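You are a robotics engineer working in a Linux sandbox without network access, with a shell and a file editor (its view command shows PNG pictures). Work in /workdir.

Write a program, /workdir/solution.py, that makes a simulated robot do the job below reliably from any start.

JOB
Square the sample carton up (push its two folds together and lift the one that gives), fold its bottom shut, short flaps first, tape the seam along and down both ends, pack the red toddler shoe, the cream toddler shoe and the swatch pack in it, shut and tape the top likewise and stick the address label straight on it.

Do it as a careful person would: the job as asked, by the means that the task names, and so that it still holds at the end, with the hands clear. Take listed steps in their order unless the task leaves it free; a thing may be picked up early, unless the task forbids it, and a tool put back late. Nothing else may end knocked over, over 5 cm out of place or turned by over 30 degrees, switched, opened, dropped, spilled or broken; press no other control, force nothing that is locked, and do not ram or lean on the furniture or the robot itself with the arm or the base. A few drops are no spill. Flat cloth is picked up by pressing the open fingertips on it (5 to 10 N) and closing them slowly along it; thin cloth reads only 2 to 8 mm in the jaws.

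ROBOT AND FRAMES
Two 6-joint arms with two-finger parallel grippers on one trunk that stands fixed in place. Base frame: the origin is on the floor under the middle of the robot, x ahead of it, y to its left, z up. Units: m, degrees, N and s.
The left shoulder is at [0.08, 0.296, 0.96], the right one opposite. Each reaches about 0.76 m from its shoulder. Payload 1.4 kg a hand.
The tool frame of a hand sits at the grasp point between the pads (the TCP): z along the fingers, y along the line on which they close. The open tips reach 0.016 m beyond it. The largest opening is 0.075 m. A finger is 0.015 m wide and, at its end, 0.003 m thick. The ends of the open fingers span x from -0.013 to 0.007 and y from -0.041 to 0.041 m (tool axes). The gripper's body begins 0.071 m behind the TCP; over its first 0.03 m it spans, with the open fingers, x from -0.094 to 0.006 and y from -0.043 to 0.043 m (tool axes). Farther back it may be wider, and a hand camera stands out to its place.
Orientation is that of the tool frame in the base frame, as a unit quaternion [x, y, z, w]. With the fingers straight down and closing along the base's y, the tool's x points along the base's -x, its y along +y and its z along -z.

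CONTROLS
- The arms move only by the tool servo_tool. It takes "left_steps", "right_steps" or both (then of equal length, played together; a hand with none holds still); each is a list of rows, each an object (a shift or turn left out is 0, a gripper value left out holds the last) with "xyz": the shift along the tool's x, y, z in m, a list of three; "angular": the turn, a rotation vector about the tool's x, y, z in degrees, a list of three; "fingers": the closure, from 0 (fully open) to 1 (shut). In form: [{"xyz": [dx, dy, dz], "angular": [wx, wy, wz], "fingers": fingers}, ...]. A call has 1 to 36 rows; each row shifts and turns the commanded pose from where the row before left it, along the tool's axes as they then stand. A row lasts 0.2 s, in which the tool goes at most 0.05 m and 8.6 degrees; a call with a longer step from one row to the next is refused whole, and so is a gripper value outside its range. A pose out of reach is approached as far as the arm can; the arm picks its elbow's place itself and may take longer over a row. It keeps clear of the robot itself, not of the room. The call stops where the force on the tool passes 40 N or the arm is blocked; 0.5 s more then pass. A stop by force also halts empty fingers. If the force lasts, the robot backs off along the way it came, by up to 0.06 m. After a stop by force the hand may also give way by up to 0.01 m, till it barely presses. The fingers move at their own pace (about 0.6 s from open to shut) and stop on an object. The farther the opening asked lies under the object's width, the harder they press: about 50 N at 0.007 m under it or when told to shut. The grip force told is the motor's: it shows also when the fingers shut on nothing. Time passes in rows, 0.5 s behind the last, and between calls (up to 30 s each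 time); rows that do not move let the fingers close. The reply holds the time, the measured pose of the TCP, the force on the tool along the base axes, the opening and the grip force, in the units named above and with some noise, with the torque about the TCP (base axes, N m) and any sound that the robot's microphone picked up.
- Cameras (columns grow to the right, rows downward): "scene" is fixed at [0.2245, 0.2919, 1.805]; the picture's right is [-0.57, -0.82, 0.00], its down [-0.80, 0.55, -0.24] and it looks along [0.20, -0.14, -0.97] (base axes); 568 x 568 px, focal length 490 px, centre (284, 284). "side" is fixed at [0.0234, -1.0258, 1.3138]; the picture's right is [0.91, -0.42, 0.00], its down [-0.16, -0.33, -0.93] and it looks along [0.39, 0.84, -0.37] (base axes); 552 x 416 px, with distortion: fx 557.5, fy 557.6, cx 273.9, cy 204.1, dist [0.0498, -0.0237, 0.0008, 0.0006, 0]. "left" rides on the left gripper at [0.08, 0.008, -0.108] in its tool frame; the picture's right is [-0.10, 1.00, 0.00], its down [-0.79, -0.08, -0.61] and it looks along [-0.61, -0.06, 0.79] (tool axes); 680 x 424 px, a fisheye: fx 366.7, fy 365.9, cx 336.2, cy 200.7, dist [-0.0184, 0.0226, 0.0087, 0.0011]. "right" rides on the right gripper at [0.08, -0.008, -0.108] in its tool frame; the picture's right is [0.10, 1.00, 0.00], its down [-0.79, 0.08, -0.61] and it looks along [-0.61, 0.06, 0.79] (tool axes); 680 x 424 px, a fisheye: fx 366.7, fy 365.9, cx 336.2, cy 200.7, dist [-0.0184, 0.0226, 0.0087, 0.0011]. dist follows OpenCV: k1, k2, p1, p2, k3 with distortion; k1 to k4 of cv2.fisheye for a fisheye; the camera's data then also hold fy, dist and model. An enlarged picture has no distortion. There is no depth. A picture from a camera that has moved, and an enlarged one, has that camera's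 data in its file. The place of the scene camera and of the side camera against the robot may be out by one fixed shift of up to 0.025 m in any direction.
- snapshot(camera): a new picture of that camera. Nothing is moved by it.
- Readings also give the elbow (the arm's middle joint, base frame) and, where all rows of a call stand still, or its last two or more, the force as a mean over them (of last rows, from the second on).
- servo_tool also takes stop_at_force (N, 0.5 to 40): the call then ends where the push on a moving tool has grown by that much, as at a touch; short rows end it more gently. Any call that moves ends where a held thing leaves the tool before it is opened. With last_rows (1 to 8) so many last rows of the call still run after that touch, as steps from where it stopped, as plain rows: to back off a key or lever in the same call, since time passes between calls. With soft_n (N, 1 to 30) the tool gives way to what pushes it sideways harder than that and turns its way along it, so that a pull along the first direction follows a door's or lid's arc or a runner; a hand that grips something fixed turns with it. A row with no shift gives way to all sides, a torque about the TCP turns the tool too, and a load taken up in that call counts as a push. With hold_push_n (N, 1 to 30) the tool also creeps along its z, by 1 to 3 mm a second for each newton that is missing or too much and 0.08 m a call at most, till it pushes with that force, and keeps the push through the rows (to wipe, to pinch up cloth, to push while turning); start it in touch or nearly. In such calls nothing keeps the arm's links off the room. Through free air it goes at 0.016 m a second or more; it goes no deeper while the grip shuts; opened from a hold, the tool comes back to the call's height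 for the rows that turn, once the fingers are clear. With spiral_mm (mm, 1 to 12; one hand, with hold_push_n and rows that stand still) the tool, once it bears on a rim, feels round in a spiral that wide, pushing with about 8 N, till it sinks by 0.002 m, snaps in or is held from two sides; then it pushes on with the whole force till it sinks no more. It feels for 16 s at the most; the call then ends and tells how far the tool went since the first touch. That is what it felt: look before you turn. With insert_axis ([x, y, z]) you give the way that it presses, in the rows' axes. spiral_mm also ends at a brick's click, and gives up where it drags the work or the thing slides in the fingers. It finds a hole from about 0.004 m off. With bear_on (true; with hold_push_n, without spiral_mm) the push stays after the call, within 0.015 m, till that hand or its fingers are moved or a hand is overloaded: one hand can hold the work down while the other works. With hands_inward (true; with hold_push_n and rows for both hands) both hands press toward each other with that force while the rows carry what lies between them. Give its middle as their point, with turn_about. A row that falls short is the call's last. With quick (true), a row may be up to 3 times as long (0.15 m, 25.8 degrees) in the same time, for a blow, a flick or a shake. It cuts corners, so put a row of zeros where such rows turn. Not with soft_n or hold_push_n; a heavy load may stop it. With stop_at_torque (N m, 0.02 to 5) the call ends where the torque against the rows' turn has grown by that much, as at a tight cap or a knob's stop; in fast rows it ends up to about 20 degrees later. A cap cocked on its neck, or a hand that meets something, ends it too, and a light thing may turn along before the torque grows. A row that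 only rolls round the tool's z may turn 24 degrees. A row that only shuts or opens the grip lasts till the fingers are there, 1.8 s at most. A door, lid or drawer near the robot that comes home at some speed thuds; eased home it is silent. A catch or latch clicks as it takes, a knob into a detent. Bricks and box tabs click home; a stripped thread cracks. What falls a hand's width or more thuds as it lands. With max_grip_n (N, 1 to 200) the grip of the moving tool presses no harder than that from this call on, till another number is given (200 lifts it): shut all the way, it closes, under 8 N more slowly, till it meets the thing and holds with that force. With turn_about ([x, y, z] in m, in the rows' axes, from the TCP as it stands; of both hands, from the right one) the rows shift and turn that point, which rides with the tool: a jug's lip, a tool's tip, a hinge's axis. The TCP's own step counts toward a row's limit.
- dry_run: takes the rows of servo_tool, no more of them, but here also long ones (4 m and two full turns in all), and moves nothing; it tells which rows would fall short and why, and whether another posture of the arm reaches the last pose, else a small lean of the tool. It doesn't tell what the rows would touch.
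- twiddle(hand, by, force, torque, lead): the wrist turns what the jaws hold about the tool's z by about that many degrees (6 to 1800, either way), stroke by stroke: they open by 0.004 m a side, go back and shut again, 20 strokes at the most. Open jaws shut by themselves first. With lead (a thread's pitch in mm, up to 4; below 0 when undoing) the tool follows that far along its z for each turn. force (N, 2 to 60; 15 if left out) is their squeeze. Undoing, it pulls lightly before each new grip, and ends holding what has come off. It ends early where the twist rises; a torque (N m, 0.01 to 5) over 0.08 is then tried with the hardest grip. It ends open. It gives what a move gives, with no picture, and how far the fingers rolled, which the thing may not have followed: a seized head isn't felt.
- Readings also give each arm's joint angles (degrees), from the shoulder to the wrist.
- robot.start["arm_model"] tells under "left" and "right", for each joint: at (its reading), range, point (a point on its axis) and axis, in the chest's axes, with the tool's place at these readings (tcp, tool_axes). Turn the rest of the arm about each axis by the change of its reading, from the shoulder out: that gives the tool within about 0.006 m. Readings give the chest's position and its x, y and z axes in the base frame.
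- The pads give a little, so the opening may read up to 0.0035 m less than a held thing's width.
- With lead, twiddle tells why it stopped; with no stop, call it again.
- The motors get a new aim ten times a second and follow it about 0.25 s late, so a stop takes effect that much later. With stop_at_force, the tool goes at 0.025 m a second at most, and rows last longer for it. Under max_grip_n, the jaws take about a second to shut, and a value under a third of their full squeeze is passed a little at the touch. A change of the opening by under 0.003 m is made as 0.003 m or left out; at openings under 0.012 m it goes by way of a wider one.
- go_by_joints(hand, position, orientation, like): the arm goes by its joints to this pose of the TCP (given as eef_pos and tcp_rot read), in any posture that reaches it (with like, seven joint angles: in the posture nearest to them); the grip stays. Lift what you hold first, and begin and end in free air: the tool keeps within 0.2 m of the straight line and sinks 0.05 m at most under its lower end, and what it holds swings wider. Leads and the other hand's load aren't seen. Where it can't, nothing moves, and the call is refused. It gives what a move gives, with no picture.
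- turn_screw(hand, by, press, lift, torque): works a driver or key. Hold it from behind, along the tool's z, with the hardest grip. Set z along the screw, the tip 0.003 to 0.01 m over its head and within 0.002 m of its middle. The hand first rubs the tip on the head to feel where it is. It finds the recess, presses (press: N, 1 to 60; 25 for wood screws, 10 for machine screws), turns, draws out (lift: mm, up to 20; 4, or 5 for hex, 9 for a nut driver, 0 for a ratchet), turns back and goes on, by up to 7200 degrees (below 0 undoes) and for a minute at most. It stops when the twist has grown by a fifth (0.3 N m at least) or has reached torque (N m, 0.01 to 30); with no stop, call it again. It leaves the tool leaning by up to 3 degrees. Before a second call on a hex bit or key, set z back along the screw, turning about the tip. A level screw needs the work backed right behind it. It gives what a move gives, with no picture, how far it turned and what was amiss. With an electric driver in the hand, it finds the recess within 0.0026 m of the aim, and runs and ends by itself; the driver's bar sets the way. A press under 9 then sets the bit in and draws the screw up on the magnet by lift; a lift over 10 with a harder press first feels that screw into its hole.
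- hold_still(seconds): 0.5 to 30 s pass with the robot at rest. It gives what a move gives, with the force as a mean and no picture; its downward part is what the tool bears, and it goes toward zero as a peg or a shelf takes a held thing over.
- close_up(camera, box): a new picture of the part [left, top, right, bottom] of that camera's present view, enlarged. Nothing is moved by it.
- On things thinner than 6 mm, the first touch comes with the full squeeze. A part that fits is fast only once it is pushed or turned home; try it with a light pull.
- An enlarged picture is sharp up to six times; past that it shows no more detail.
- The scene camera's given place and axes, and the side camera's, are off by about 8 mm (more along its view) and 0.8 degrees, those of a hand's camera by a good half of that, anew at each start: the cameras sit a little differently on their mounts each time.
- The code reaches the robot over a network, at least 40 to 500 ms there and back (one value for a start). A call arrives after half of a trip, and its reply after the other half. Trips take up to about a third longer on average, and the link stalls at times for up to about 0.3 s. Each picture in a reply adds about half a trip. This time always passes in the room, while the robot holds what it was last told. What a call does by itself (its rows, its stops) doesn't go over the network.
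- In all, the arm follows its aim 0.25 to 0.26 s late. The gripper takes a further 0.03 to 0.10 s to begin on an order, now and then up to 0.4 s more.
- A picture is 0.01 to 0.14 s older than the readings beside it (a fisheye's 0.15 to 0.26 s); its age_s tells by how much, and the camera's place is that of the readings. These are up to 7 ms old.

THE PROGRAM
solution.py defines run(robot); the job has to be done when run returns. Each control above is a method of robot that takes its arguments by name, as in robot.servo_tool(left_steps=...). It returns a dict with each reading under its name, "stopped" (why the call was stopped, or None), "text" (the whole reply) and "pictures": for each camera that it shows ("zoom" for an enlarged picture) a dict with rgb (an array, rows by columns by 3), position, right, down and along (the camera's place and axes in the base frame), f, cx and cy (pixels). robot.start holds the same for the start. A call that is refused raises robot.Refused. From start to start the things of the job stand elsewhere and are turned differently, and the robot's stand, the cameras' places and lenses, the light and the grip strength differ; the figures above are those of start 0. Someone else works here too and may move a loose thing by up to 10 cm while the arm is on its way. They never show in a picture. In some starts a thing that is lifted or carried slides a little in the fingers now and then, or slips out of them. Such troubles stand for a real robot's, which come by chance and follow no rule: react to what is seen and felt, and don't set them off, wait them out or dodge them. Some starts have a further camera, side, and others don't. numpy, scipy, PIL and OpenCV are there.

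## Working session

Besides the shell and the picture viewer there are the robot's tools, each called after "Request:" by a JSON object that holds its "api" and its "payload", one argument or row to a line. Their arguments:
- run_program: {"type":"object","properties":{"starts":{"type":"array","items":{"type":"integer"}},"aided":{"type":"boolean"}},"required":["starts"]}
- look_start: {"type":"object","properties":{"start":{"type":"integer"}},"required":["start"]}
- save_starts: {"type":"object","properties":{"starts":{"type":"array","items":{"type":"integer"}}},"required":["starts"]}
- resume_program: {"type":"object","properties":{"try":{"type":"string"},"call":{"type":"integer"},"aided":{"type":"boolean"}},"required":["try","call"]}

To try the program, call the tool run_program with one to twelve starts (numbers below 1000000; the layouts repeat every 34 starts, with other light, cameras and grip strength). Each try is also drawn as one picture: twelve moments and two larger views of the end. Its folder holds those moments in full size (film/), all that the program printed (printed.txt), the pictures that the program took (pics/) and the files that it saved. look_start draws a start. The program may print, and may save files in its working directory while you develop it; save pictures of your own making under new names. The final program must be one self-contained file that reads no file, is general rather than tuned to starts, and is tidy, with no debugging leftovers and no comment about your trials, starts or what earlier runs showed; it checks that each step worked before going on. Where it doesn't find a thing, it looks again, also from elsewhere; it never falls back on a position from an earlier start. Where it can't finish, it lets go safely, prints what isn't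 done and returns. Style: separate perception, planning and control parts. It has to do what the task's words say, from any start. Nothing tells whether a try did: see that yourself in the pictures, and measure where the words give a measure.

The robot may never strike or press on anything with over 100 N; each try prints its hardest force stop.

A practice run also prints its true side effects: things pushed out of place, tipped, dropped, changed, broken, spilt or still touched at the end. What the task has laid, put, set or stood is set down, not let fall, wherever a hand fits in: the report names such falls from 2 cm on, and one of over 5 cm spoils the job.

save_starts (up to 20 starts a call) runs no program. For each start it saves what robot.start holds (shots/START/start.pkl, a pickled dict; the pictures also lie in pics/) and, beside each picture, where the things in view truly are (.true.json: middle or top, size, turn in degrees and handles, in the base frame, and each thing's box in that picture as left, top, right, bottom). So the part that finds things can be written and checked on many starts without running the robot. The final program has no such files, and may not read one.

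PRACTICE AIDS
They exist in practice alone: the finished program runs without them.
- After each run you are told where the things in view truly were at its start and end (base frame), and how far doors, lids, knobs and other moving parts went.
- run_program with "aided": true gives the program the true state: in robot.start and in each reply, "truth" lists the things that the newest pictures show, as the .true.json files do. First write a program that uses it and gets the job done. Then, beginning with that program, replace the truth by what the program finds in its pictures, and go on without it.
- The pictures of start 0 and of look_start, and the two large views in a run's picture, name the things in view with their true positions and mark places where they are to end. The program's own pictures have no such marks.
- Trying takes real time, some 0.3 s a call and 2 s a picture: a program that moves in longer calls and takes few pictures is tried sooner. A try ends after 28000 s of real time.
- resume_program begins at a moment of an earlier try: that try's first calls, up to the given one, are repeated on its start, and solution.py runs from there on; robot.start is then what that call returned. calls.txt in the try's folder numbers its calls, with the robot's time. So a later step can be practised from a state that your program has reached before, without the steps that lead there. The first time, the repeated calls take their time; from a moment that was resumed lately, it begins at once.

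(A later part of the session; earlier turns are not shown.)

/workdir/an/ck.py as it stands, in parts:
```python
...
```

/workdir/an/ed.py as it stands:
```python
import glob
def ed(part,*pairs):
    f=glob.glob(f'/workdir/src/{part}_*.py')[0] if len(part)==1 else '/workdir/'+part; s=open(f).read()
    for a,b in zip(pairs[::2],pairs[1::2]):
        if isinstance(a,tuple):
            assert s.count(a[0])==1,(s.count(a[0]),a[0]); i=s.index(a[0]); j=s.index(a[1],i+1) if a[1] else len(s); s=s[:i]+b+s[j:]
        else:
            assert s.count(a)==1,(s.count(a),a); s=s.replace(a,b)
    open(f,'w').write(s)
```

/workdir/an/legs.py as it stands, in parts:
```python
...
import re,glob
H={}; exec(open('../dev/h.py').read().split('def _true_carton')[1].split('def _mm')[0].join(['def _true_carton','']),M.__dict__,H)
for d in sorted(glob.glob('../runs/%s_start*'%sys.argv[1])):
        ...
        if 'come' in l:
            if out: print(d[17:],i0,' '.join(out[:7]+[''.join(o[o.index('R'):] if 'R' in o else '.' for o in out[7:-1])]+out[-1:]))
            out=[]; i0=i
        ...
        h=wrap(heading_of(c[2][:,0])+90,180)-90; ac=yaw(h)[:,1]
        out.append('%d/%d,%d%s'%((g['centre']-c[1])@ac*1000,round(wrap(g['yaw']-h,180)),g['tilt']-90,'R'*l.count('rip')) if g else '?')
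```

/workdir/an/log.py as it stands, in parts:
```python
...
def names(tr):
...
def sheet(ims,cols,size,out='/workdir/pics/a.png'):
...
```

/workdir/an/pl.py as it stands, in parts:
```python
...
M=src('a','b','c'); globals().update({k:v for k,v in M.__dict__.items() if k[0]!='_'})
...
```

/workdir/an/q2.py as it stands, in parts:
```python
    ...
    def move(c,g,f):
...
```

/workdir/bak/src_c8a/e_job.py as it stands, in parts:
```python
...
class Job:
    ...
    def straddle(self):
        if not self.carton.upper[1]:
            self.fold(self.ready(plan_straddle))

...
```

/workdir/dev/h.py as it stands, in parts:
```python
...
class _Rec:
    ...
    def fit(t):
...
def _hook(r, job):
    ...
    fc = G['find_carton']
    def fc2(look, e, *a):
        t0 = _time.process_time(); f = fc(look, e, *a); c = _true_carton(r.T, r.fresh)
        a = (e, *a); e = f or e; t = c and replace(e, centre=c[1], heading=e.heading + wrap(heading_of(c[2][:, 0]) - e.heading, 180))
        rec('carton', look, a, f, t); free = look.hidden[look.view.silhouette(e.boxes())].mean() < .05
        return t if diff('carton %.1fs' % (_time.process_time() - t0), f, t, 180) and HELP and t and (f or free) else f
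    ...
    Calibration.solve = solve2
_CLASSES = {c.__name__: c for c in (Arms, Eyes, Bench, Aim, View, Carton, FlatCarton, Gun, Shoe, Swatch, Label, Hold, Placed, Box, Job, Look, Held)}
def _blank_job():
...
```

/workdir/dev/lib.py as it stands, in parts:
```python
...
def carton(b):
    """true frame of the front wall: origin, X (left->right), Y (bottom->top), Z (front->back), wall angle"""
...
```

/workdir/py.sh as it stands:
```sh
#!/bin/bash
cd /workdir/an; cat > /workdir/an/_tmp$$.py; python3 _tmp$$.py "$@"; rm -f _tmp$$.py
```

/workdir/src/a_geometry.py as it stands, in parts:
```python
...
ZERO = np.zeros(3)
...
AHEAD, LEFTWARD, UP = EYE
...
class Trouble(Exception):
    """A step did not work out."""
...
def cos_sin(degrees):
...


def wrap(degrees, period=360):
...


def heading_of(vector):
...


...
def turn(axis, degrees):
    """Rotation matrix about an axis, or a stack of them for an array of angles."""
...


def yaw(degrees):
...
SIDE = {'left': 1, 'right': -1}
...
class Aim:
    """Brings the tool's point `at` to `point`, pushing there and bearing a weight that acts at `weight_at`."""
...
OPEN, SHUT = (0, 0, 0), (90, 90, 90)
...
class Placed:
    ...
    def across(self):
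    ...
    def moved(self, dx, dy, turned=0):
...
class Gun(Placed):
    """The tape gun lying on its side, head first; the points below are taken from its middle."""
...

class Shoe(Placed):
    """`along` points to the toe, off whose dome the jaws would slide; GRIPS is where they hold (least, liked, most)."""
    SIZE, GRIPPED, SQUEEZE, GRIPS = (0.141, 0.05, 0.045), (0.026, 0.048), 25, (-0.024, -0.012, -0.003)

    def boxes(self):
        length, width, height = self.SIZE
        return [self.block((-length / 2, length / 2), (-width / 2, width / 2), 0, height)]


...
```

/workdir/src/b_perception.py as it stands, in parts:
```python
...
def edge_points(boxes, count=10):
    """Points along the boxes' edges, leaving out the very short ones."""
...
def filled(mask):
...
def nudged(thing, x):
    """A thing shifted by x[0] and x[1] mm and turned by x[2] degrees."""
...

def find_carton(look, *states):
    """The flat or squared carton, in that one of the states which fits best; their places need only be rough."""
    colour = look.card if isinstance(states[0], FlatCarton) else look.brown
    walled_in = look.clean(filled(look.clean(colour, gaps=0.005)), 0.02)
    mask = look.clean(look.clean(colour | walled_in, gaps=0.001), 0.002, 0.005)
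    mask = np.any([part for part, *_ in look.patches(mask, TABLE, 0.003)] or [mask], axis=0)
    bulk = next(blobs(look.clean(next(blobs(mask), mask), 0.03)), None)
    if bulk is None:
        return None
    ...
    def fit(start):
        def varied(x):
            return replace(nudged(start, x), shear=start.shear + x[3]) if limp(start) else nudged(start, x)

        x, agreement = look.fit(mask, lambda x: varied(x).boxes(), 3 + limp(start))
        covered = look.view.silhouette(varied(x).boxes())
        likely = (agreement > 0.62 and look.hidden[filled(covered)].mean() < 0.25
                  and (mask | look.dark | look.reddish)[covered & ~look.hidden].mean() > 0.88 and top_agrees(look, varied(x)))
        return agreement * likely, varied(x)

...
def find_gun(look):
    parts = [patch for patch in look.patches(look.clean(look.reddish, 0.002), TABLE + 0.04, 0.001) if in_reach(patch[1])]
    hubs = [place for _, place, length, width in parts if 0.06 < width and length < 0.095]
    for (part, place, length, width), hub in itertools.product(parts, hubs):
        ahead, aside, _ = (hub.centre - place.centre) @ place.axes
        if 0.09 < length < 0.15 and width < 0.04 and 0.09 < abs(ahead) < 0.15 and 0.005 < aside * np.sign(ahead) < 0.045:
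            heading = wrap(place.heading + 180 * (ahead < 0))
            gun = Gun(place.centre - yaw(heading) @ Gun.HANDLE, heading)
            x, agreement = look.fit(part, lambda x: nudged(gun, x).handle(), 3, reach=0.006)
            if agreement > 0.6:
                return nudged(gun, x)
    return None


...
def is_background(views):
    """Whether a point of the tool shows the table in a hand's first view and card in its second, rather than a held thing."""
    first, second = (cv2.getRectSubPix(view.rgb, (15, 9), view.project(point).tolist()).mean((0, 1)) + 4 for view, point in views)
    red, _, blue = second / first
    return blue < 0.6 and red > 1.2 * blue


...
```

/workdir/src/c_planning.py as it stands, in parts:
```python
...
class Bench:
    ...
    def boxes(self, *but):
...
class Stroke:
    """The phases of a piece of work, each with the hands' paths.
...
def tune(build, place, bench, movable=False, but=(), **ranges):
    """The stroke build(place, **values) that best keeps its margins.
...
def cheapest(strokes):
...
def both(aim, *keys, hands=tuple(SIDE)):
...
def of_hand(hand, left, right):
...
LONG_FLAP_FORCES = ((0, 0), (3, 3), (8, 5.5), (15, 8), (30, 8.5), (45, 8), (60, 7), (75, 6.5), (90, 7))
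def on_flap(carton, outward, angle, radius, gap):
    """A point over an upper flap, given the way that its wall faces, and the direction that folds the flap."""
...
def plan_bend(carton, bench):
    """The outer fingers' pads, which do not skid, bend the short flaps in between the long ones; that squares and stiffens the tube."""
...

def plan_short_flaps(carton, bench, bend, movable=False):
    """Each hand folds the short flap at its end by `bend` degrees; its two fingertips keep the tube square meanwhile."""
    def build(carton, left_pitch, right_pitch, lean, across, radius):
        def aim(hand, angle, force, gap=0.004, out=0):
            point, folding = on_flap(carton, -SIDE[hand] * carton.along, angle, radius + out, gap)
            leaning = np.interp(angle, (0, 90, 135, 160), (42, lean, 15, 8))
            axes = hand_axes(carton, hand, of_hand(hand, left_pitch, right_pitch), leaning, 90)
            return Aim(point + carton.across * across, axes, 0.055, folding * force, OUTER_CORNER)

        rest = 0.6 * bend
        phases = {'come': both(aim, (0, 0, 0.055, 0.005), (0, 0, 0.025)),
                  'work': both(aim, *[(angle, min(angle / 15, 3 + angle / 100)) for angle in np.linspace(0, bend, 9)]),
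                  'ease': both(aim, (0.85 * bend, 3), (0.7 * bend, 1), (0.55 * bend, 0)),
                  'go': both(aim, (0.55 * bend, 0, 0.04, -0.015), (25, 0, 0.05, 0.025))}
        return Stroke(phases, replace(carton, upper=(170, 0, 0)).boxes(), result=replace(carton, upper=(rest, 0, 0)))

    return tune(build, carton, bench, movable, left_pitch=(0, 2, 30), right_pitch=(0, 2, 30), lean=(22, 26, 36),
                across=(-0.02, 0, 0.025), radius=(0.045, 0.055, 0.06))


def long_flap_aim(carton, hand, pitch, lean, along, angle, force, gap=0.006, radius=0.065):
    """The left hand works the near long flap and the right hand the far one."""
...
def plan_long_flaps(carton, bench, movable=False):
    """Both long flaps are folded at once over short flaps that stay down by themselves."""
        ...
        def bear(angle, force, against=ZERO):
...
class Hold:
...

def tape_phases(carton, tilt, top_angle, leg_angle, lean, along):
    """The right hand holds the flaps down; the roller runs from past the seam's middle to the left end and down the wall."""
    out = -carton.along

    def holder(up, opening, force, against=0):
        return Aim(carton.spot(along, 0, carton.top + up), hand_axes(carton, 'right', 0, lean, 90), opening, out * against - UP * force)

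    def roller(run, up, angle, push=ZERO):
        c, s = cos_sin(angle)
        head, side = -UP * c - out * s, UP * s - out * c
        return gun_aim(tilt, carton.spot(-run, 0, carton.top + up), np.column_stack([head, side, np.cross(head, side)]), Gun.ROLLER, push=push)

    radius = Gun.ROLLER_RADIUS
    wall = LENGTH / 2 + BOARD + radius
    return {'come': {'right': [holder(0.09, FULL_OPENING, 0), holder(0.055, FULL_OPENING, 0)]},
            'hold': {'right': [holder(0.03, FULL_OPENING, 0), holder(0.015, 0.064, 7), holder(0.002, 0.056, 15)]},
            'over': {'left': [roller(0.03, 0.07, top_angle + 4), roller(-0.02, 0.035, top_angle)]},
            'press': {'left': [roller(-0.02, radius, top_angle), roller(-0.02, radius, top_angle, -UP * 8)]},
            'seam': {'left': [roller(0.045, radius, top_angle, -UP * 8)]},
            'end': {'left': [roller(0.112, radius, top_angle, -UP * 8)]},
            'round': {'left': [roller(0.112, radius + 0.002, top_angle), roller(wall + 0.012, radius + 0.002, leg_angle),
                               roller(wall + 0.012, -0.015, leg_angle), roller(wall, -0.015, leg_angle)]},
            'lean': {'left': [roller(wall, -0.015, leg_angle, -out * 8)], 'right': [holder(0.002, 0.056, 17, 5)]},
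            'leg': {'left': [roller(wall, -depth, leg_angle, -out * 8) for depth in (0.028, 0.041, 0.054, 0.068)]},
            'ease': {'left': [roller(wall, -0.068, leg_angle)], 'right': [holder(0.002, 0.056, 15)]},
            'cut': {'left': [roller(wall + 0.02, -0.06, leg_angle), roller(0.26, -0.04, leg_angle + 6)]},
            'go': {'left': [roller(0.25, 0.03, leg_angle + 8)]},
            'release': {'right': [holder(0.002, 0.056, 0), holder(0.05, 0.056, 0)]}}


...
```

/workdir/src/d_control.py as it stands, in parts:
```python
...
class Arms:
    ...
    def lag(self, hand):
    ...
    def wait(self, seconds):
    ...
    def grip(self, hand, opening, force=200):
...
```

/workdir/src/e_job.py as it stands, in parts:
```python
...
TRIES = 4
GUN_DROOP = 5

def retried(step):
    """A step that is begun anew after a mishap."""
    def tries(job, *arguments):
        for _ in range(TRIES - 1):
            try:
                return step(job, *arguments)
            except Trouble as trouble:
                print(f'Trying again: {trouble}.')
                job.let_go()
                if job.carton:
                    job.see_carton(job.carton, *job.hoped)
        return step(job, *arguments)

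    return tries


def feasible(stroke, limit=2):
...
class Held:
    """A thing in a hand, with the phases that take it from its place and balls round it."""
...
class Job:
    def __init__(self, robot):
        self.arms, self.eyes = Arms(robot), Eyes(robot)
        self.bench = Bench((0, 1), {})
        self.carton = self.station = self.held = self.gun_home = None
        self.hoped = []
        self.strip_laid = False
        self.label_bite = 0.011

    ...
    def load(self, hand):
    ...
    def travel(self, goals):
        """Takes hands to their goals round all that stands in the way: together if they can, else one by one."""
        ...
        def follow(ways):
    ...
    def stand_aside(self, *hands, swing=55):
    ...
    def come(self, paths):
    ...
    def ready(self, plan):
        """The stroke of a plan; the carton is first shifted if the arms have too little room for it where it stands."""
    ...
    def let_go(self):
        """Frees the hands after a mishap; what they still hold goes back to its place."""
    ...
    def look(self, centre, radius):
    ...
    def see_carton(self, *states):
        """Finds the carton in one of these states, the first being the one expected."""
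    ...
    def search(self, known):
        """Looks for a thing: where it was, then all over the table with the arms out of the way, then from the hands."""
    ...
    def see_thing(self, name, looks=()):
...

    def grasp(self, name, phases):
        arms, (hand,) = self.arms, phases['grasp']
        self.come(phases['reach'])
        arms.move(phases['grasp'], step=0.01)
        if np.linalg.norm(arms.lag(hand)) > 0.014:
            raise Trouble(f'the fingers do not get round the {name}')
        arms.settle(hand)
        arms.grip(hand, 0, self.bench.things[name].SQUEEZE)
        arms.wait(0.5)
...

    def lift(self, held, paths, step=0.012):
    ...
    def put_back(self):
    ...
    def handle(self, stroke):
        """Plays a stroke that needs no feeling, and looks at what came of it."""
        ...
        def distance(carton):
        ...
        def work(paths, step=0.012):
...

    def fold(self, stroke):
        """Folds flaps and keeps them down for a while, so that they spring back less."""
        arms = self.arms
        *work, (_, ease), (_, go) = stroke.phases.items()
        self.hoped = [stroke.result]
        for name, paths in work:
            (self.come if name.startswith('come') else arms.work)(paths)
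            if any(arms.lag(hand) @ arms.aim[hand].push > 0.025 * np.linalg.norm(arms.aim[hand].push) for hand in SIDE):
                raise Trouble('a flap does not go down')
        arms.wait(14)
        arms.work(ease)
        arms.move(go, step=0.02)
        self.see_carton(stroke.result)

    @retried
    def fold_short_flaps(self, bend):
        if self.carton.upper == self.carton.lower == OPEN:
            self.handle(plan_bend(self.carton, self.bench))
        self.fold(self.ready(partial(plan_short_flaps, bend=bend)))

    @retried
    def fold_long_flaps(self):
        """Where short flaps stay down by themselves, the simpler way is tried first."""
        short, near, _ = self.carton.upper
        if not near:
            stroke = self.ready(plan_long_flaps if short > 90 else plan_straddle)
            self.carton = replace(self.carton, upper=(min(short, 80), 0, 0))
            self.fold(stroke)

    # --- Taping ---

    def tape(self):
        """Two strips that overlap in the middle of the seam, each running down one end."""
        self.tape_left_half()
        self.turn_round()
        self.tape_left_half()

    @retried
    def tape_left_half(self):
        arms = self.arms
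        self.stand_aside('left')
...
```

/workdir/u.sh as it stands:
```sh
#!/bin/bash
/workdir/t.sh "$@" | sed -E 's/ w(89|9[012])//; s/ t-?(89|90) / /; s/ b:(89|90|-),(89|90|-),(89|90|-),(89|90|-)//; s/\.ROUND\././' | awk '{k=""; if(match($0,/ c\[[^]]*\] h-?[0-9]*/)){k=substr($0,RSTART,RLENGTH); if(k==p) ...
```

View /workdir/pics/a.png

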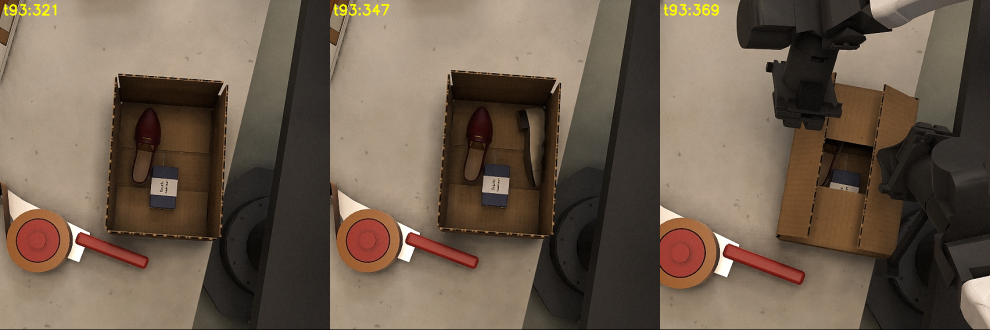

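```bash
cd /workdir; for s in 74 69 70 76; do echo "--$s"; sed -n '/=== 13/,/=== 14/p' runs/055_start$s/trace.txt | grep -v "pic \|settle\|follow\|come\.\|===\|SEE" | sed -E 's/ b:[-0-9,]*//g; s/ +[0-9]+s / /; s/ t-?[0-9]+ w[0-9]+//; s/fold\.//; s/ +/ /g; s/ 79[123]\]/]/' | cut -c1-100 | head -$([ $s = 69 ] && echo 10 || echo 9); done
```

```text
--74
 PLAN strain 0.76
393 HOLD l[0 -3 4] r[-2 4 3] c[339 -78] h-71 t:97,93,2,-1 
394 WORK l[0 -6 7]f4 r[0 2 6]f4 c[324 -79] h-72 t:101,99,58,-1 
395 LEAVE l[3 -5 9]f8 r[-3 1 -1] c[319 -80] h-74 t:101,88,57,-1 
396 TAKE OVER r[-1 7 7]f9 c[319 -80] h-74 t:102,88,57,-1 
397 YIELD l[1 0 -2] c[294 -87] h-73 t:85,86,37,-1 
398 PRESS r[-7 7 7]f18 c[279 -88] h-76 t:85,86,38,-1 
403 FOLD l[5 -35 19]f7 r[9 24 39]f18 c[256 -94 803] h-90 t:104,87,43,- 
405 FOLD.EASE l[3 -4 20] r[-3 7 1] c[264 -99] h-91 t:84,85,31,0 
--69
368 handle.SQUEEZE l[-1 2 -4]f6 r[5 -4 2]f6 c[345 -131] h-73 t:14,63,-,0 
369 handle.WORK l[3 4 -5]f6 r[6 -1 1]f6 c[349 -106] h-92 t:14,63,-,- 
370 handle.EASE l[3 -2 3] r[1 1 0] c[349 -106] h-91 t:14,63,-,- 
371 handle.GO l[1 0 0] r[1 0 1] c[349 -106] h-91 t:14,63,1,0 
 PLAN strain 0.52
375 HOLD l[-13 -20 10] r[-4 9 -1] c[355 -129] h-95 t:14,91,-1,0 
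376 WORK l[0 0 0] r[0 0 0] c[329 -128 797] h-95 t:14,78,2,- 
!! Trying again: stopped in row 11 (right hand): the force on the tool passed its limit at 44 N (the
377 draw_back.let_go l[0 2 -3] r[3 0 5] c[328 -130] h-96 t:14,63,1,0 
384 handle.SQUEEZE l[-3 5 -5]f7 r[3 -1 0]f7 c[329 -131] h-96 t:14,63,-,- 
--70
 PLAN strain 0.59
400 HOLD l[0 -5 6] r[-2 6 4] c[404 -49] h-78 t:95,99,1,0 
401 WORK l[0 -6 9]f4 r[1 3 3]f4 c[392 -49] h-78 t:99,98,56,0 
402 LEAVE l[2 -7 12]f8 r[-2 1 2] c[392 -49] h-78 t:99,88,55,0 
403 TAKE OVER r[-2 2 8]f9 c[392 -49] h-78 t:99,88,60,0 
404 YIELD l[0 0 -4] c[391 -50] h-78 t:87,88,61,-1 
405 PRESS r[-3 3 5]f18 c[391 -50] h-78 t:90,90,90,-1 
408 FOLD l[12 -2 4]f7 r[-4 3 5]f18 c[391 -49] h-78 t:90,90,90,90 
410 FOLD.EASE l[1 1 1] r[0 1 0] c[391 -49] h-78 t:88,88,52,52 
--76
 PLAN strain 0.70
530 HOLD l[-2 -4 2] r[-1 5 5] c[375 -83] h-79 t:97,100,1,0 
531 WORK l[-3 -6 6]f4 r[-1 3 6]f4 c[362 -83] h-80 t:100,101,56,0 
532 LEAVE l[-1 -8 10]f8 r[-1 0 0] c[362 -83] h-80 t:100,87,56,-1 
533 TAKE OVER r[-5 4 7]f9 c[362 -83] h-80 t:100,87,57,-1 
534 YIELD l[-2 1 -4] c[357 -84] h-78 t:88,87,55,-1 
535 PRESS r[-8 5 4]f18 c[357 -84] h-78 t:90,90,90,-1 
538 FOLD l[-2 0 0]f7 r[-10 4 3]f18 c[357 -84] h-78 t:90,90,90,90 
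540 FOLD.EASE l[1 2 2] r[-3 3 0] c[357 -84] h-78 t:87,87,52,52 
```

```bash
cd /workdir && cat > v.sh <<'E'
#!/bin/bash
# v.sh RUN START STEP [exclude regex] : compact trace of one step
sed -n "/=== $3 /,/=== $(($3+1)) /p" /workdir/runs/$1_start$2/trace.txt | grep -Ev "pic |settle|follow|come\.|===${4:+|$4}" | sed -E 's/ b:[-0-9,]*//g; s/ +[0-9]+s / /; s/ t-?[0-9]+ w[0-9]+//; s/fold\.//; s/ +/ /g; s/ 79[123]\]/]/; s/tape_left_half/T/; s/lay_strip/L/; s/take2\.//' | awk '{k=""; if(match($0,/ c\[[^]]*\] h-?[0-9]*/)){k=substr($0,RSTART,RLENGTH); if(k==p) $0=substr($0,1,RSTART-1) substr($0,RSTART+RLENGTH); p=k} if(match($0,/ t:[-0-9,]*/)){k=substr($0,RSTART,RLENGTH); if(k==q) $0=substr($0,1,RSTART-1) substr($0,RSTART+RLENGTH); q=k} print}' | cut -c1-${W:-100}
E
chmod +x v.sh; ./v.sh 055 69 11 "pack l" | tail -9;  ./v.sh 055 69 12; ./py.sh <<'E'
from ed import ed
ed('c', ("def plan_long_flaps", "def astride_aim"), '''def plan_long_flaps(carton, bench, movable=False):
    """Both long flaps are folded at once, from where they rest, over short flaps that stay down."""
    def build(carton, left_pitch, right_pitch, left_lean, right_lean, along):
        def aim(hand, angle, force, *key):
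            rest = carton.upper[of_hand(hand, 1, 2)]
            force = np.clip(0.17 * (angle - rest), 0, force) if rest else force
            return long_flap_aim(carton, hand, *of_hand(hand, (left_pitch, left_lean), (right_pitch, right_lean)), along, angle, force, *key)

        phases = {'come': both(aim, (0, 0, 0.03, 0.1), (0, 0, 0.025, 0.062)),
                  'work': both(aim, *LONG_FLAP_FORCES),
                  'ease': both(aim, (75, 2), (50, 0), (30, 0)),
                  'go': both(aim, (20, 0, 0.01, 0.085))}
        return Stroke(phases, result=replace(carton, upper=(90, 50, 50)))

    return tune(build, carton, bench, movable, left_pitch=(10, 30, 40), right_pitch=(0, 12, 28, 2), left_lean=(30, 42, 50),
                right_lean=(25, 42, 50), along=(0, 0, 0.012, 2))


''',
 '''            return long_flap_aim(carton, hand, *of_hand(hand, (left_pitch, left_lean, -0.005)''', '''            return long_flap_aim(drawn, hand, *of_hand(hand, (left_pitch, left_lean, -0.005)''',
 '''        def astride(hand, *key):''', '''        drawn = carton.moved(*-0.014 * carton.across[:2])

        def astride(hand, *key):''',
 "bear(last + 3, 9.5)", "bear(last + 3, 10)",
 "result=replace(carton, upper=(88, 48, 48)))", "result=replace(drawn, upper=(88, 45, 45)))",
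 '''fold the far flap over them.
    Then the right''', '''fold the far flap over them,
    which draws the carton a little nearer. Then the right''',
 "hand moves on top of that flap and keeps it down, and the left one folds the near flap.", "hand keeps that flap down, and the left one folds the near flap.")
E
```

```text
347 pack l[0 1 -6] H[22 -5 1] y94 t6 
348 pack l[0 -1 -4] H[22 -5 1] y93 t5 
349 pack l[2 -2 1] t:-,0,1,0 H[21 -4 0] y93 t5 
350 pack l[0 1 -2] H[23 -5 1] y94 t5 
351 pack l[-4 3 -9] t:-,-2,1,0 H[19 -4 -4] y94 t10 
352 pack.SET l[-5 5 -11] c[334 -83] h-74 t:-,-4,1,0 H[18 -4 -5] y96 t16 
353 grip left 0.051 -> 0.0511 ('cream shoe', True, 'in tool', '[8 -4 -16]', 'at', '[320 -128 783]', 
354 pack.GO l[1 2 4] c[334 -85] h-74 t:0,-1,1,0 
 SEE carton 0.1s [343 -84] -75.1 err [10 1] -0.6 
 PLAN strain 0.73
359 WORK l[18 -28 -16]f4 r[-2 11 2]f4 c[340 -117] h-73 t:28,105,1,- 
361 WORK.EASE l[0 0 2] r[0 0 1] c[346 -134] h-73 t:14,63,1,0 
362 WORK.GO l[-1 0 -2] r[-2 1 -1] 
 SEE carton 0.1s [352 -134] -74.0 err [6 0] -0.7 
```

```bash
cd /workdir && ./py.sh <<'E'
from ed import ed
ed('c', ('def plan_short_flaps', '            leaning = np.interp'), '''def plan_short_flaps(carton, bench, bend, backing=None, movable=False):
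    """Each hand folds the short flap at its end by `bend` degrees, unless it is `backing` its wall against the other hand.
    Two fingertips at each end keep the tube square meanwhile."""
    def build(carton, left_pitch, right_pitch, lean, across, radius):
        def aim(hand, angle, force, gap=0.004, out=0):
            if hand == backing:
                angle, force, out = 0, 0.7 * force * max(cos_sin(angle)[0], 0), -0.015 - radius
            point, folding = on_flap(carton, -SIDE[hand] * carton.along, angle, radius + out, gap)
''', "radius=(0.045, 0.055, 0.06))", "radius=(0.054, 0.06, 0.063))")
ed('e', ('def retried(step)', '    return tries'), '''def retried(step):
    """A step that is begun anew after a mishap."""
    def tries(job, *arguments):
        for job.mishaps in range(TRIES - 1):
            try:
                return step(job, *arguments)
            except Trouble as trouble:
                print(f'Trying again: {trouble}.')
                job.let_go()
                if job.carton:
                    job.see_carton(job.carton, *job.hoped)
        job.mishaps = TRIES - 1
        return step(job, *arguments)

''',
 "        self.hoped = []\n        self.strip", "        self.hoped, self.mishaps = [], 0\n        self.strip",
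 ('    def fold(self, stroke)', '    # --- Taping'), '''    def fold(self, stroke):
        """Folds flaps and keeps them down for a while, so that they spring back less."""
        arms = self.arms
        *work, (_, ease), (_, go) = stroke.phases.items()
        self.hoped = [stroke.result]
        for name, paths in work:
            (self.come if name.startswith('come') else arms.work)(paths)
            if name == 'press':
                self.check_far_flap(stroke.result)
            if any(np.linalg.norm(arms.lag(hand)) > 0.028 for hand in paths):
                raise Trouble('a flap does not go down')
        arms.wait(14)
        arms.work(ease)
        arms.move(go, step=0.02)
        self.see_carton(stroke.result)

    def check_far_flap(self, carton):
        """While the right hand bears on the far flap, the carton must not have slid away under it."""
        self.carton = replace(carton, upper=(86, 0, 30))
        self.stand_aside('left', swing=20)
        seen = find_carton(self.look(carton.middle, 0.25), replace(carton, upper=(90, 0, 90)), self.carton, most_hidden=0.5)
        if seen and np.linalg.norm((seen.centre - carton.centre)[:2]) > 0.022:
            raise Trouble('the carton has slid')

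    @retried
    def fold_short_flaps(self, bend):
        """Both at once; after a mishap, one at a time."""
        backings = SIDE if self.mishaps else [None]
        if self.carton.upper == self.carton.lower == OPEN:
            self.handle(plan_bend(self.carton, self.bench))
        for backing in backings:
            self.fold(self.ready(partial(plan_short_flaps, bend=bend, backing=backing)))

    @retried
    def fold_long_flaps(self):
        if self.carton.upper[0] < 85:
            self.fold(self.ready(plan_straddle))
        stroke = self.ready(plan_long_flaps)
        if self.mishaps % 2 or not any(self.carton.upper[1:]):
            self.carton = replace(self.carton, upper=(80, 0, 0))
        self.fold(stroke)

''')
ed('b', "def find_carton(look, *states):", "def find_carton(look, *states, most_hidden=0.25):", "look.hidden[filled(covered)].mean() < 0.25", "look.hidden[filled(covered)].mean() < most_hidden")
ed('dev/h.py', "def fc2(look, e, *a):", "def fc2(look, e, *a, **k):", "f = fc(look, e, *a);", "f = fc(look, e, *a, **k);")
E
cd an; python3 legs.py 055 2>&1 | grep "R" | cut -c1-90 | grep "^7[06]" | awk '{print $1,$2,$6,$7,$8,$9,$10}' | paste - - 
```

```text
70 999 6/2,2R 0/2,2RR 0/2,2RR -1/2,2RR RRRRRRRRRRRRRRRRRRRRRRR	76 999 0/2,0R -3/2,0RR -4/2,0R -4/2,0RR RRRRRRRRRRRRRRRRRRRRR
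```

```bash
cd /workdir && ./py.sh <<'E'
from ed import ed
ed('e',"if self.mishaps % 2 or not any(self.carton.upper[1:]):","if not self.carton.upper[1]:")
ed('an/legs.py', "'roll\\.|CUT|come.tape_left_half.* l\\['", "r'roll\\.|follow.travel.come'",
 ("            if out: print(", "            out=[]"), "            if len(out)>2: print(d[17:],i0,out[3],out[5][:out[5].index('z')],'|',''.join(str(o.count('R')) for o in out[1:]))\n",
 "'%d/%d,%d%s'%(", "'%d/%d,%dz%s%s'%(", "g['tilt']-90,", "g['tilt']-90,re.search(r'l\\[\\S+ \\S+ (\\S+)\\]',l)[1],", "if g else '?'", "if g else '?z'")
E
cd an; python3 legs.py 055 2>&1 | sed 's/R//g' | grep -v "^93 [45]"| paste - - -
```

```text
69 109 2/-1,0z6 5/1,1 | 233122211	69 172 1/-1,-1z6 3/1,1 | 233222211	70 123 0/-1,0z6 0/2,2 | 223122211
70 161 -4/1,0z6 -2/3,1 | 233212121	70 224 -1/1,0z6 0/3,2 | 223122121	70 433 6/-1,-1z6 2/1,0 | 223121222
70 449 0/-6,-3z7 0/-4,-1 | 111122222	74 121 -2/0,0z7 0/3,2 | 233122211	74 182 -8/0,0z8 -5/1,1 | 233122211
E IndexError list index out of range <module>:13 <module>:13 if len(out)>2: print(d[17:],i0,out[3],out[5][:out[5].index('z')],'|',''.join(str(o.count('')) for o in out[1:]))		
```

```bash
cd /workdir/an; sed -i "s/l.count('rip')/l.count(' rip')/; s/if len(out)>2:/if len(out)>5:/" legs.py; python3 legs.py 055 2>&1 | sed 's/R//g' | grep "^7[06]"| paste - - -; cd ..; W=110 ./v.sh 055 76 5 "SEE gun|grasp|LIFT" | head -19 | cut -d' ' -f1-12
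```

```text
70 123 0/-1,0z6 0/2,2 | 112011100	70 161 -4/1,0z6 -2/3,1 | 122101010	70 224 -1/1,0z6 0/3,2 | 112011010
70 433 6/-1,-1z6 2/1,0 | 112010111	70 449 0/-6,-3z7 0/-4,-1 | 000011111	76 100 -5/0,0z4 -3/2,0 | 122010100
76 116 -9/-5,-2z3 -8/-3,-1 | 000000000	76 157 -9/0,0z3 -5/2,1 | 122110100	76 221 -9/0,0z3 -4/1,0 | 111010100
76 237 -12/-6,-2z3 -11/-4,-1 | 000000000	76 279 -13/-1,-1z1 -10/3,1 | 100111010	76 319 -6/0,0z4 -3/2,1 | 122011100
76 566 -5/0,0z4 -6/3,1 | 122010111	76 582 -11/-4,-2z3 -11/-2,-2 | 000000000	76 624 -5/0,0z4 -4/3,0 | 122010111
76 640 -11/-4,-2z4 -10/-2,-1 | 000000000	76 684 -4/1,0z4 -7/3,0 | 122010111	76 700 -10/-4,-2z4 -10/-3,-1 | 000000000
76 741 -6/0,0z3 -6/3,1 | 122011111	76 805 -7/1,0z4 -7/3,0 | 122010111	76 821 -14/-5,-2z3 -14/-2,-1 | 000000000
76 863 -5/0,0z4 -6/3,0 | 122010111	76 879 -11/-4,-2z3 -12/-2,-2 | 000000000	76 923 -8/0,0z3 -10/2,0 | 122010111
76 939 -14/-5,-2z2 -14/-2,-1 | 000000000	76 982 -8/-1,0z3 -10/3,0 | 112010111	76 998 -15/-5,-2z2 -15/-3,-2 | 000000000
 PLAN strain 0.04
 90 T.HOLD r[-2 2 0]f15 c[374 -133 876] h-109 t:-,0,1,0 
 97 grip left 0.000 -> 0.0218 ('red tape gun', True, 'in
104 roll.L.PRESS l[-2 -3 3]f8 t:-,0,-,0 H[-63 20 9] rip
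105 roll.L.SEAM l[4 1 4]f8 H[-63 21 9] rip rip
106 roll.L.END l[6 2 4]f8 t:-,0,1,0 H[-64 22 10] rip rip
107 roll.L.END l[-4 -6 -1] H[-62 17 10] 
108 roll.L.END l[-1 -3 0]f8 r[-2 0 1]f17 H[-60 16 10] rip
109 roll.L.END l[1 -3 0]f8 H[-59 16 10] 
110 roll.L.END l[2 -4 0]f8 H[-59 17 10] rip
111 roll.L.END l[3 -4 1]f8 H[-59 17 10] 
112 roll.L.END l[4 -4 1]f8 t:-,0,-,0 H[-59 17 11] 
113 L.END.EASE l[1 -7 2] r[-2 2 0]f15 t:-,0,1,0 H[-61 18 10]
114 L.END.CUT l[2 -6 3] H[-64 20 13] snap
115 L.END.GO l[1 -2 6] H[-62 18 10] 
120 roll.L.PRESS l[-2 -3 3]f8 t:-,0,-,0 H[-62 20 10] 
121 roll.L.SEAM l[5 1 2]f8 H[-65 20 11] 
122 roll.L.END l[6 3 3]f8 t:-,0,1,0 H[-65 21 11] 
123 roll.L.END l[-3 -6 0] H[-63 16 11] 
```

```bash
cd /workdir && ./py.sh <<'E'
from ed import ed
ed('c', "roller(wall + 0.012, -0.015, leg_angle), roller(wall, -0.015, leg_angle)]},", "roller(wall + 0.012, -0.01, leg_angle), roller(wall, -0.01, leg_angle)]},",
 "[roller(wall, -0.015, leg_angle, -out * 8)]", "[roller(wall, -0.01, leg_angle, -out * 8)]",
 "(0.028, 0.041, 0.054, 0.068)", "(0.023, 0.036, 0.049, 0.062)", "roller(wall, -0.068, leg_angle)]", "roller(wall, -0.062, leg_angle)]",
 "roller(-0.02, radius, top_angle, -UP * 8)", "roller(-0.02, radius, top_angle, -UP * 10)", "roller(0.045, radius, top_angle, -UP * 8)", "roller(0.045, radius, top_angle, -UP * 10)",
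 "roller(0.112, radius, top_angle, -UP * 8)", "roller(0.112, radius, top_angle, -UP * 10)")
ed('e', ("        for droop in (0, GUN_DROOP):", "        self.put_back()\n        self.gun_home"), '''        droop = higher = 0
        for _ in range(0 if self.strip_laid else 3):
            rips = self.lay_strip(make_phases(tilt + droop), higher)
            self.strip_laid = rips >= 3
            if self.strip_laid:
                break
            droop, higher = (droop, 0.005 - higher) if rips == 2 else (GUN_DROOP - droop, higher)
''',
 "def lay_strip(self, phases):", "def lay_strip(self, phases, higher):",
 "tells whether tape was heard to unroll all the way down.", "tells how often tape was heard to unroll on the way down.",
 "astray = higher = 0.0", "astray = rise = 0.0", "across * astray + UP * higher", "across * astray + UP * rise",
 "        higher = -arms.lag('left')[2].clip(-0.012, 0.012)", "        rise = higher - arms.lag('left')[2].clip(-0.012, 0.012)",
 ".count('rip') >= 3", ".count('rip')")
E
grep -B4 -m1 "has left them" runs/055_start70/trace.txt | cut -c1-60,100-190;  for s in 74 76; do grep -A1 "BG" runs/055_start$s/trace.txt | grep -B1 "!!" | head -1; grep -m2 "grip left 0.000.*shoe" runs/055_start$s/trace.txt | cut -c1-130; done; ./py.sh <<'E'
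from ck import *
import glob
ims=[]
L=load('055_start70'); ims.append(pic(L[-1])['rgb'][60:400,60:400])
for s in (74,76):
    L=load('055_start%d'%s); tr=open('/workdir/runs/055_start%d/trace.txt'%s).read().split('held too near')[0].splitlines(); c=[int(l.split()[1]) for l in tr if 'pic' in l][-2:]
    ims+=[pic(L[c[0]])['rgb'][:,128:552]]
sheet(ims,3,(300,300))
E
```

```text
462 1193s lay_strip.END.EASE       l[5 -5 12] r[0 3 1]f15 c[0 t:90,90,90,90 H[-43 17 20] 
463 1196s lay_strip.END.CUT        l[-1 -5 5] c[449 -121 792,90 H[-43 20 19] snap
464 1198s lay_strip.END.GO         l[1 -3 11] c[449 -121 792,90 H[-42 19 16] 
465 1202s follow.travel.come       l[0 0 0] c[449 -120 792] 90  thud
!! Trying again: what the fingers held has left them.
   BG [329.  67.] [0.74 0.56 0.58]
322 grip left 0.000 -> 0.0362 ('red shoe', True, 'in tool', '[-14 -2 5]', 'at', '[427 279 762]', -4.0, 0)
342 grip left 0.000 -> 0.0371 ('red shoe', True, 'in tool', '[-9 -2 7]', 'at', '[434 278 762]', -1.0, 0)
   BG [327.  44.] [0.71 0.62 0.57]
426 grip left 0.000 -> 0.0390 ('red shoe', True, 'in tool', '[4 1 4]', 'at', '[317 345 762]', 1.0, 1)
450 grip left 0.000 -> 0.0000 ('red shoe', True, 'in tool', '[30 -91 -4]', 'at', '[283 247 762]', 3.0, 0)
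```

View /workdir/pics/a.png

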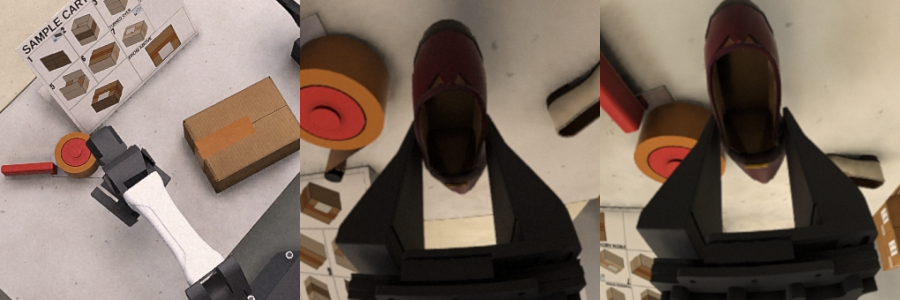

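```bash
cd /workdir && ./py.sh <<'E'
from ed import ed
ed('a', "class Shoe(Placed):", '''class OverturnedGun(Gun):
    """The tape gun lying on its other side."""

    @property
    def axes(self):
        return yaw(self.heading) @ turn(AHEAD, 180)


class Shoe(Placed):''')
ed('b', ("        if 0.09 < length < 0.15 and width < 0.04", "            x, agreement = look.fit(part, lambda x: nudged(gun"),
'''        if 0.09 < length < 0.15 and width < 0.04 and 0.09 < abs(ahead) < 0.15 and 0.005 < abs(aside) < 0.045:
            gun = (Gun if aside * ahead > 0 else OverturnedGun)(place.centre, wrap(place.heading + 180 * (ahead < 0)))
            gun = replace(gun, centre=gun.centre - gun.axes @ Gun.HANDLE)
''',
 "    return blue < 0.6 and red > 1.2 * blue", "    return first[2] > 0.5 * np.percentile(views[0][0].rgb[..., 2], 90) and blue < 0.6 and red > 1.2 * blue")
ed('c', "def tape_phases(", '''def plan_right_gun(gun, bench, work, home):
    """A fallen gun is drawn up by its handle's end, swivelling in the jaws, and laid down on its proper side close to its home."""
    tail, length = np.array([-0.122, Gun.HANDLE[1], -0.002]), 0.275

    def build(gun, flip, first, raised, landing, last, ahead, goal_x, goal_y, goal_turn):
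        after, other_flip = home.moved(goal_x, goal_y, goal_turn), flip + 180 * isinstance(gun, OverturnedGun)

        def aim(gun, flip, tilt, ahead, up, borne=0.0, opening=0.0):
            axes = yaw(gun.heading) @ turn(LEFTWARD, -tilt) @ yaw(flip) @ np.diag([-1.0, 1, -1])
            return Aim(gun.middle + gun.axes @ tail + gun.along * ahead + UP * up, axes, opening, at=ZERO, weight=Gun.WEIGHT * borne)

        upright = length - Gun.MID_HEIGHT
        phases = {'reach': [aim(gun, flip, first, 0, up, 0, 0.055) for up in (0.1, 0.05)],
                  'grasp': [aim(gun, flip, first, 0, 0, 0, 0.055)],
                  'lift': [aim(gun, flip, first, 0, 0.03, 0.5), aim(gun, flip, raised, ahead, upright + 0.02, 1)],
                  'over': [aim(after, other_flip, landing, 0.15, upright + 0.02, 1)],
                  'lay': [aim(after, other_flip, landing + (last - landing) * share, ahead, up, 0.4) for share, ahead, up in (
                      (0, 0.15, upright - 0.005), (0.2, 0.09, upright - 0.012), (0.4, 0.02, upright - 0.035), (1, 0, 0.02), (1, 0, 0))],
                  'go': [aim(after, other_flip, last, 0, up, 0, 0.055) for up in (0, 0.1)]}
        outline = edge_points(after.boxes(), 2)
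        room = [box.distance(outline).min() for box in bench.boxes('gun') + work]
        load = [(*phases['over'][0].axes.T @ -UP * depth, radius) for depth, radius in ((0.15, 0.07), (0.24, 0.04))]
        return Stroke({name: {'left': path} for name, path in phases.items()}, work, 0, load=np.array(load), result=after,
                      gaps=[min(room), after.centre[0] - np.polyval(bench.edge, after.centre[1]) - 0.08])

    tilts = {name: (-45, 10, 45) for name in ('first', 'raised', 'landing', 'last')}
    return cheapest(tune(partial(build, flip=flip), gun, bench, but=['gun'], ahead=(0, 0.12, 0.2), goal_x=(-0.1, 0, 0.05),
                         goal_y=(-0.05, 0, 0.05), goal_turn=(-30, 0, 30), **tilts) for flip in (0, 180))


def tape_phases(''')
ed('e', "    def grasp(self, name, phases):", "    def grasp(self, name, phases, squeeze=None):",
 "arms.grip(hand, 0, self.bench.things[name].SQUEEZE)", "arms.grip(hand, 0, squeeze or self.bench.things[name].SQUEEZE)",
 '''    @retried
    def tape_left_half(self):
        arms = self.arms
        self.stand_aside('left')
        gun = self.see_thing('gun')
''', '''    @retried
    def gun_at_hand(self):
        """Finds the gun; one that has fallen awkwardly is first laid right."""
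        arms = self.arms
        self.stand_aside('left')
        gun = self.see_thing('gun')
        home = self.gun_home or Gun(gun.centre, gun.heading)
        if isinstance(gun, OverturnedGun) or abs(wrap(gun.heading - home.heading)) > 60:
            stroke = feasible(plan_right_gun(gun, self.bench, self.carton.boxes(), home))
            self.gun_home, phases = home, stroke.phases
            self.grasp('gun', phases, 18)
            self.lift(Held('gun', 'left', phases, stroke.load), phases['lift'])
            self.come(phases['over'])
            arms.work(phases['lay'], 0.008)
            arms.grip('left', phases['go']['left'][0].opening)
            self.held, self.bench.things['gun'] = None, stroke.result
            arms.move(phases['go'], step=0.02)
            self.stand_aside('left')
            gun = self.see_thing('gun')
        if isinstance(gun, OverturnedGun):
            raise Trouble('the gun lies on its wrong side')
        return gun

    @retried
    def tape_left_half(self):
        arms, gun = self.arms, self.gun_at_hand()
''')
ed('dev/h.py', "FlatCarton, Gun, Shoe", "FlatCarton, Gun, OverturnedGun, Shoe")
E
for s in 74 93 70; do W=125 ./v.sh 055 $s 8 "handle|pack l|SEE|draw|PLAN|GRASP|LIFT" | cut -c1-120| head -7; done; grep -h -m1 -A40 "=== 10" runs/055_start93/trace.txt | head -0; ./py.sh <<'E'
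from ck import *
H={}; exec(open('../dev/h.py').read().split('def _true_carton')[1].split('def _mm')[0].join(['def _true_carton','']),M.__dict__,H)
import re
for run in ('055_start69','055_start70','055_start74','055_start76','055_start93'):
    L=load(run); cs=[int(c) for c in re.findall(r'=== (?:9|10|11|12) .*call (\d+)',open(f'../runs/{run}/trace.txt').read())]; o=[]
    for c,k in zip(cs,('swatch pack','swatch pack','red shoe','cream shoe')):
        T=names(L[c][2]['truth']); t=H['_true_carton'](T,set(T)); h=wrap(heading_of(t[2][:,0])+90,180)-90
        o.append('%s%s y%d t%d'%(k[0],((np.array(T[k]['centre'])-t[1])@yaw(h)*1000).round()[:2].astype(int),wrap(T[k]['yaw']-h,180),T[k]['tilt']) if k in T else '?')
    print(run[-2:],*o)
E
```

```text
239 grip left 0.000 -> 0.0454 ('swatch pack', True, 'in tool', '[16 -5 4]', 'at', '[312 470 753]', -149.0, 1)
245 pack l[1 -1 0] c[348 -67] h102 t:0,0,1,-1 H[13 -2 9] y103 t8 
246 pack l[-2 3 -3] H[15 -2 9] y103 t7 
247 pack l[1 -2 5] c[347 -68] h103 t:-1,0,1,-1 H[15 -2 10] y102 t6 
248 pack l[-5 16 -15] c[349 -75 803] h103 t:-2,0,1,-1 H[15 -1 8] y103 t10 
!! Trying again: the swatch pack does not go in.
253 put_back l[-2 0 0] t:-,-,-,- H[16 -4 5] y-150 t1 
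249 grip left 0.000 -> 0.0452 ('swatch pack', True, 'in tool', '[13 -5 -1]', 'at', '[562 235 753]', -36.0, 0)
255 pack l[-1 -3 0] c[339 -95] h88 t:0,0,1,0 H[17 -5 4] y-93 t12 
256 pack l[2 -1 -1] H[18 -5 4] y-92 t9 
257 pack l[-1 -2 8] c[332 -102] h91 t:-2,0,1,0 H[18 -5 4] y-93 t8 
258 pack l[2 3 0] c[335 -119] h89 t:-1,-,1,0 H[18 -4 4] y-92 t9 
259 pack l[-2 0 -5] c[337 -134] h88 H[19 -4 3] y-92 t9 
260 pack l[-4 4 -2] c[337 -140] h87 H[20 -4 3] y-93 t10 
284 grip left 0.000 -> 0.0474 ('swatch pack', True, 'in tool', '[-1 3 6]', 'at', '[647 290 753]', -147.0, 1)
289 pack l[-1 -1 -5] c[388 -53] h88 t:0,0,1,0 H[18 8 4] y90 t9 
290 pack l[1 0 1] H[18 8 4] y90 t9 
291 pack l[2 0 7] c[387 -54] h88 t:-2,0,1,0 H[20 8 6] y89 t8 
292 pack l[-1 4 -3] c[381 -74] h90 t:-1,-,1,0 H[20 8 4] y90 t9 
293 pack l[-1 -3 -2] c[382 -86] h89 H[20 9 5] y90 t9 
294 pack l[-4 3 -6] c[383 -94] h89 H[20 10 4] y90 t9 
69 s[42  4] y-1 t1 s[-42  -4] y-1 t0 r[40 37] y0 t2 c[ 37 -27] y-7 t12
ERR TypeError 'NoneType' object is not subscriptable <module>:7 <module>:7 T=names(L[c][2]['truth']); t=H['_true_carton'](T,set(T)); h=wrap(heading_of(t[2][:,0])+90,180)-90
```

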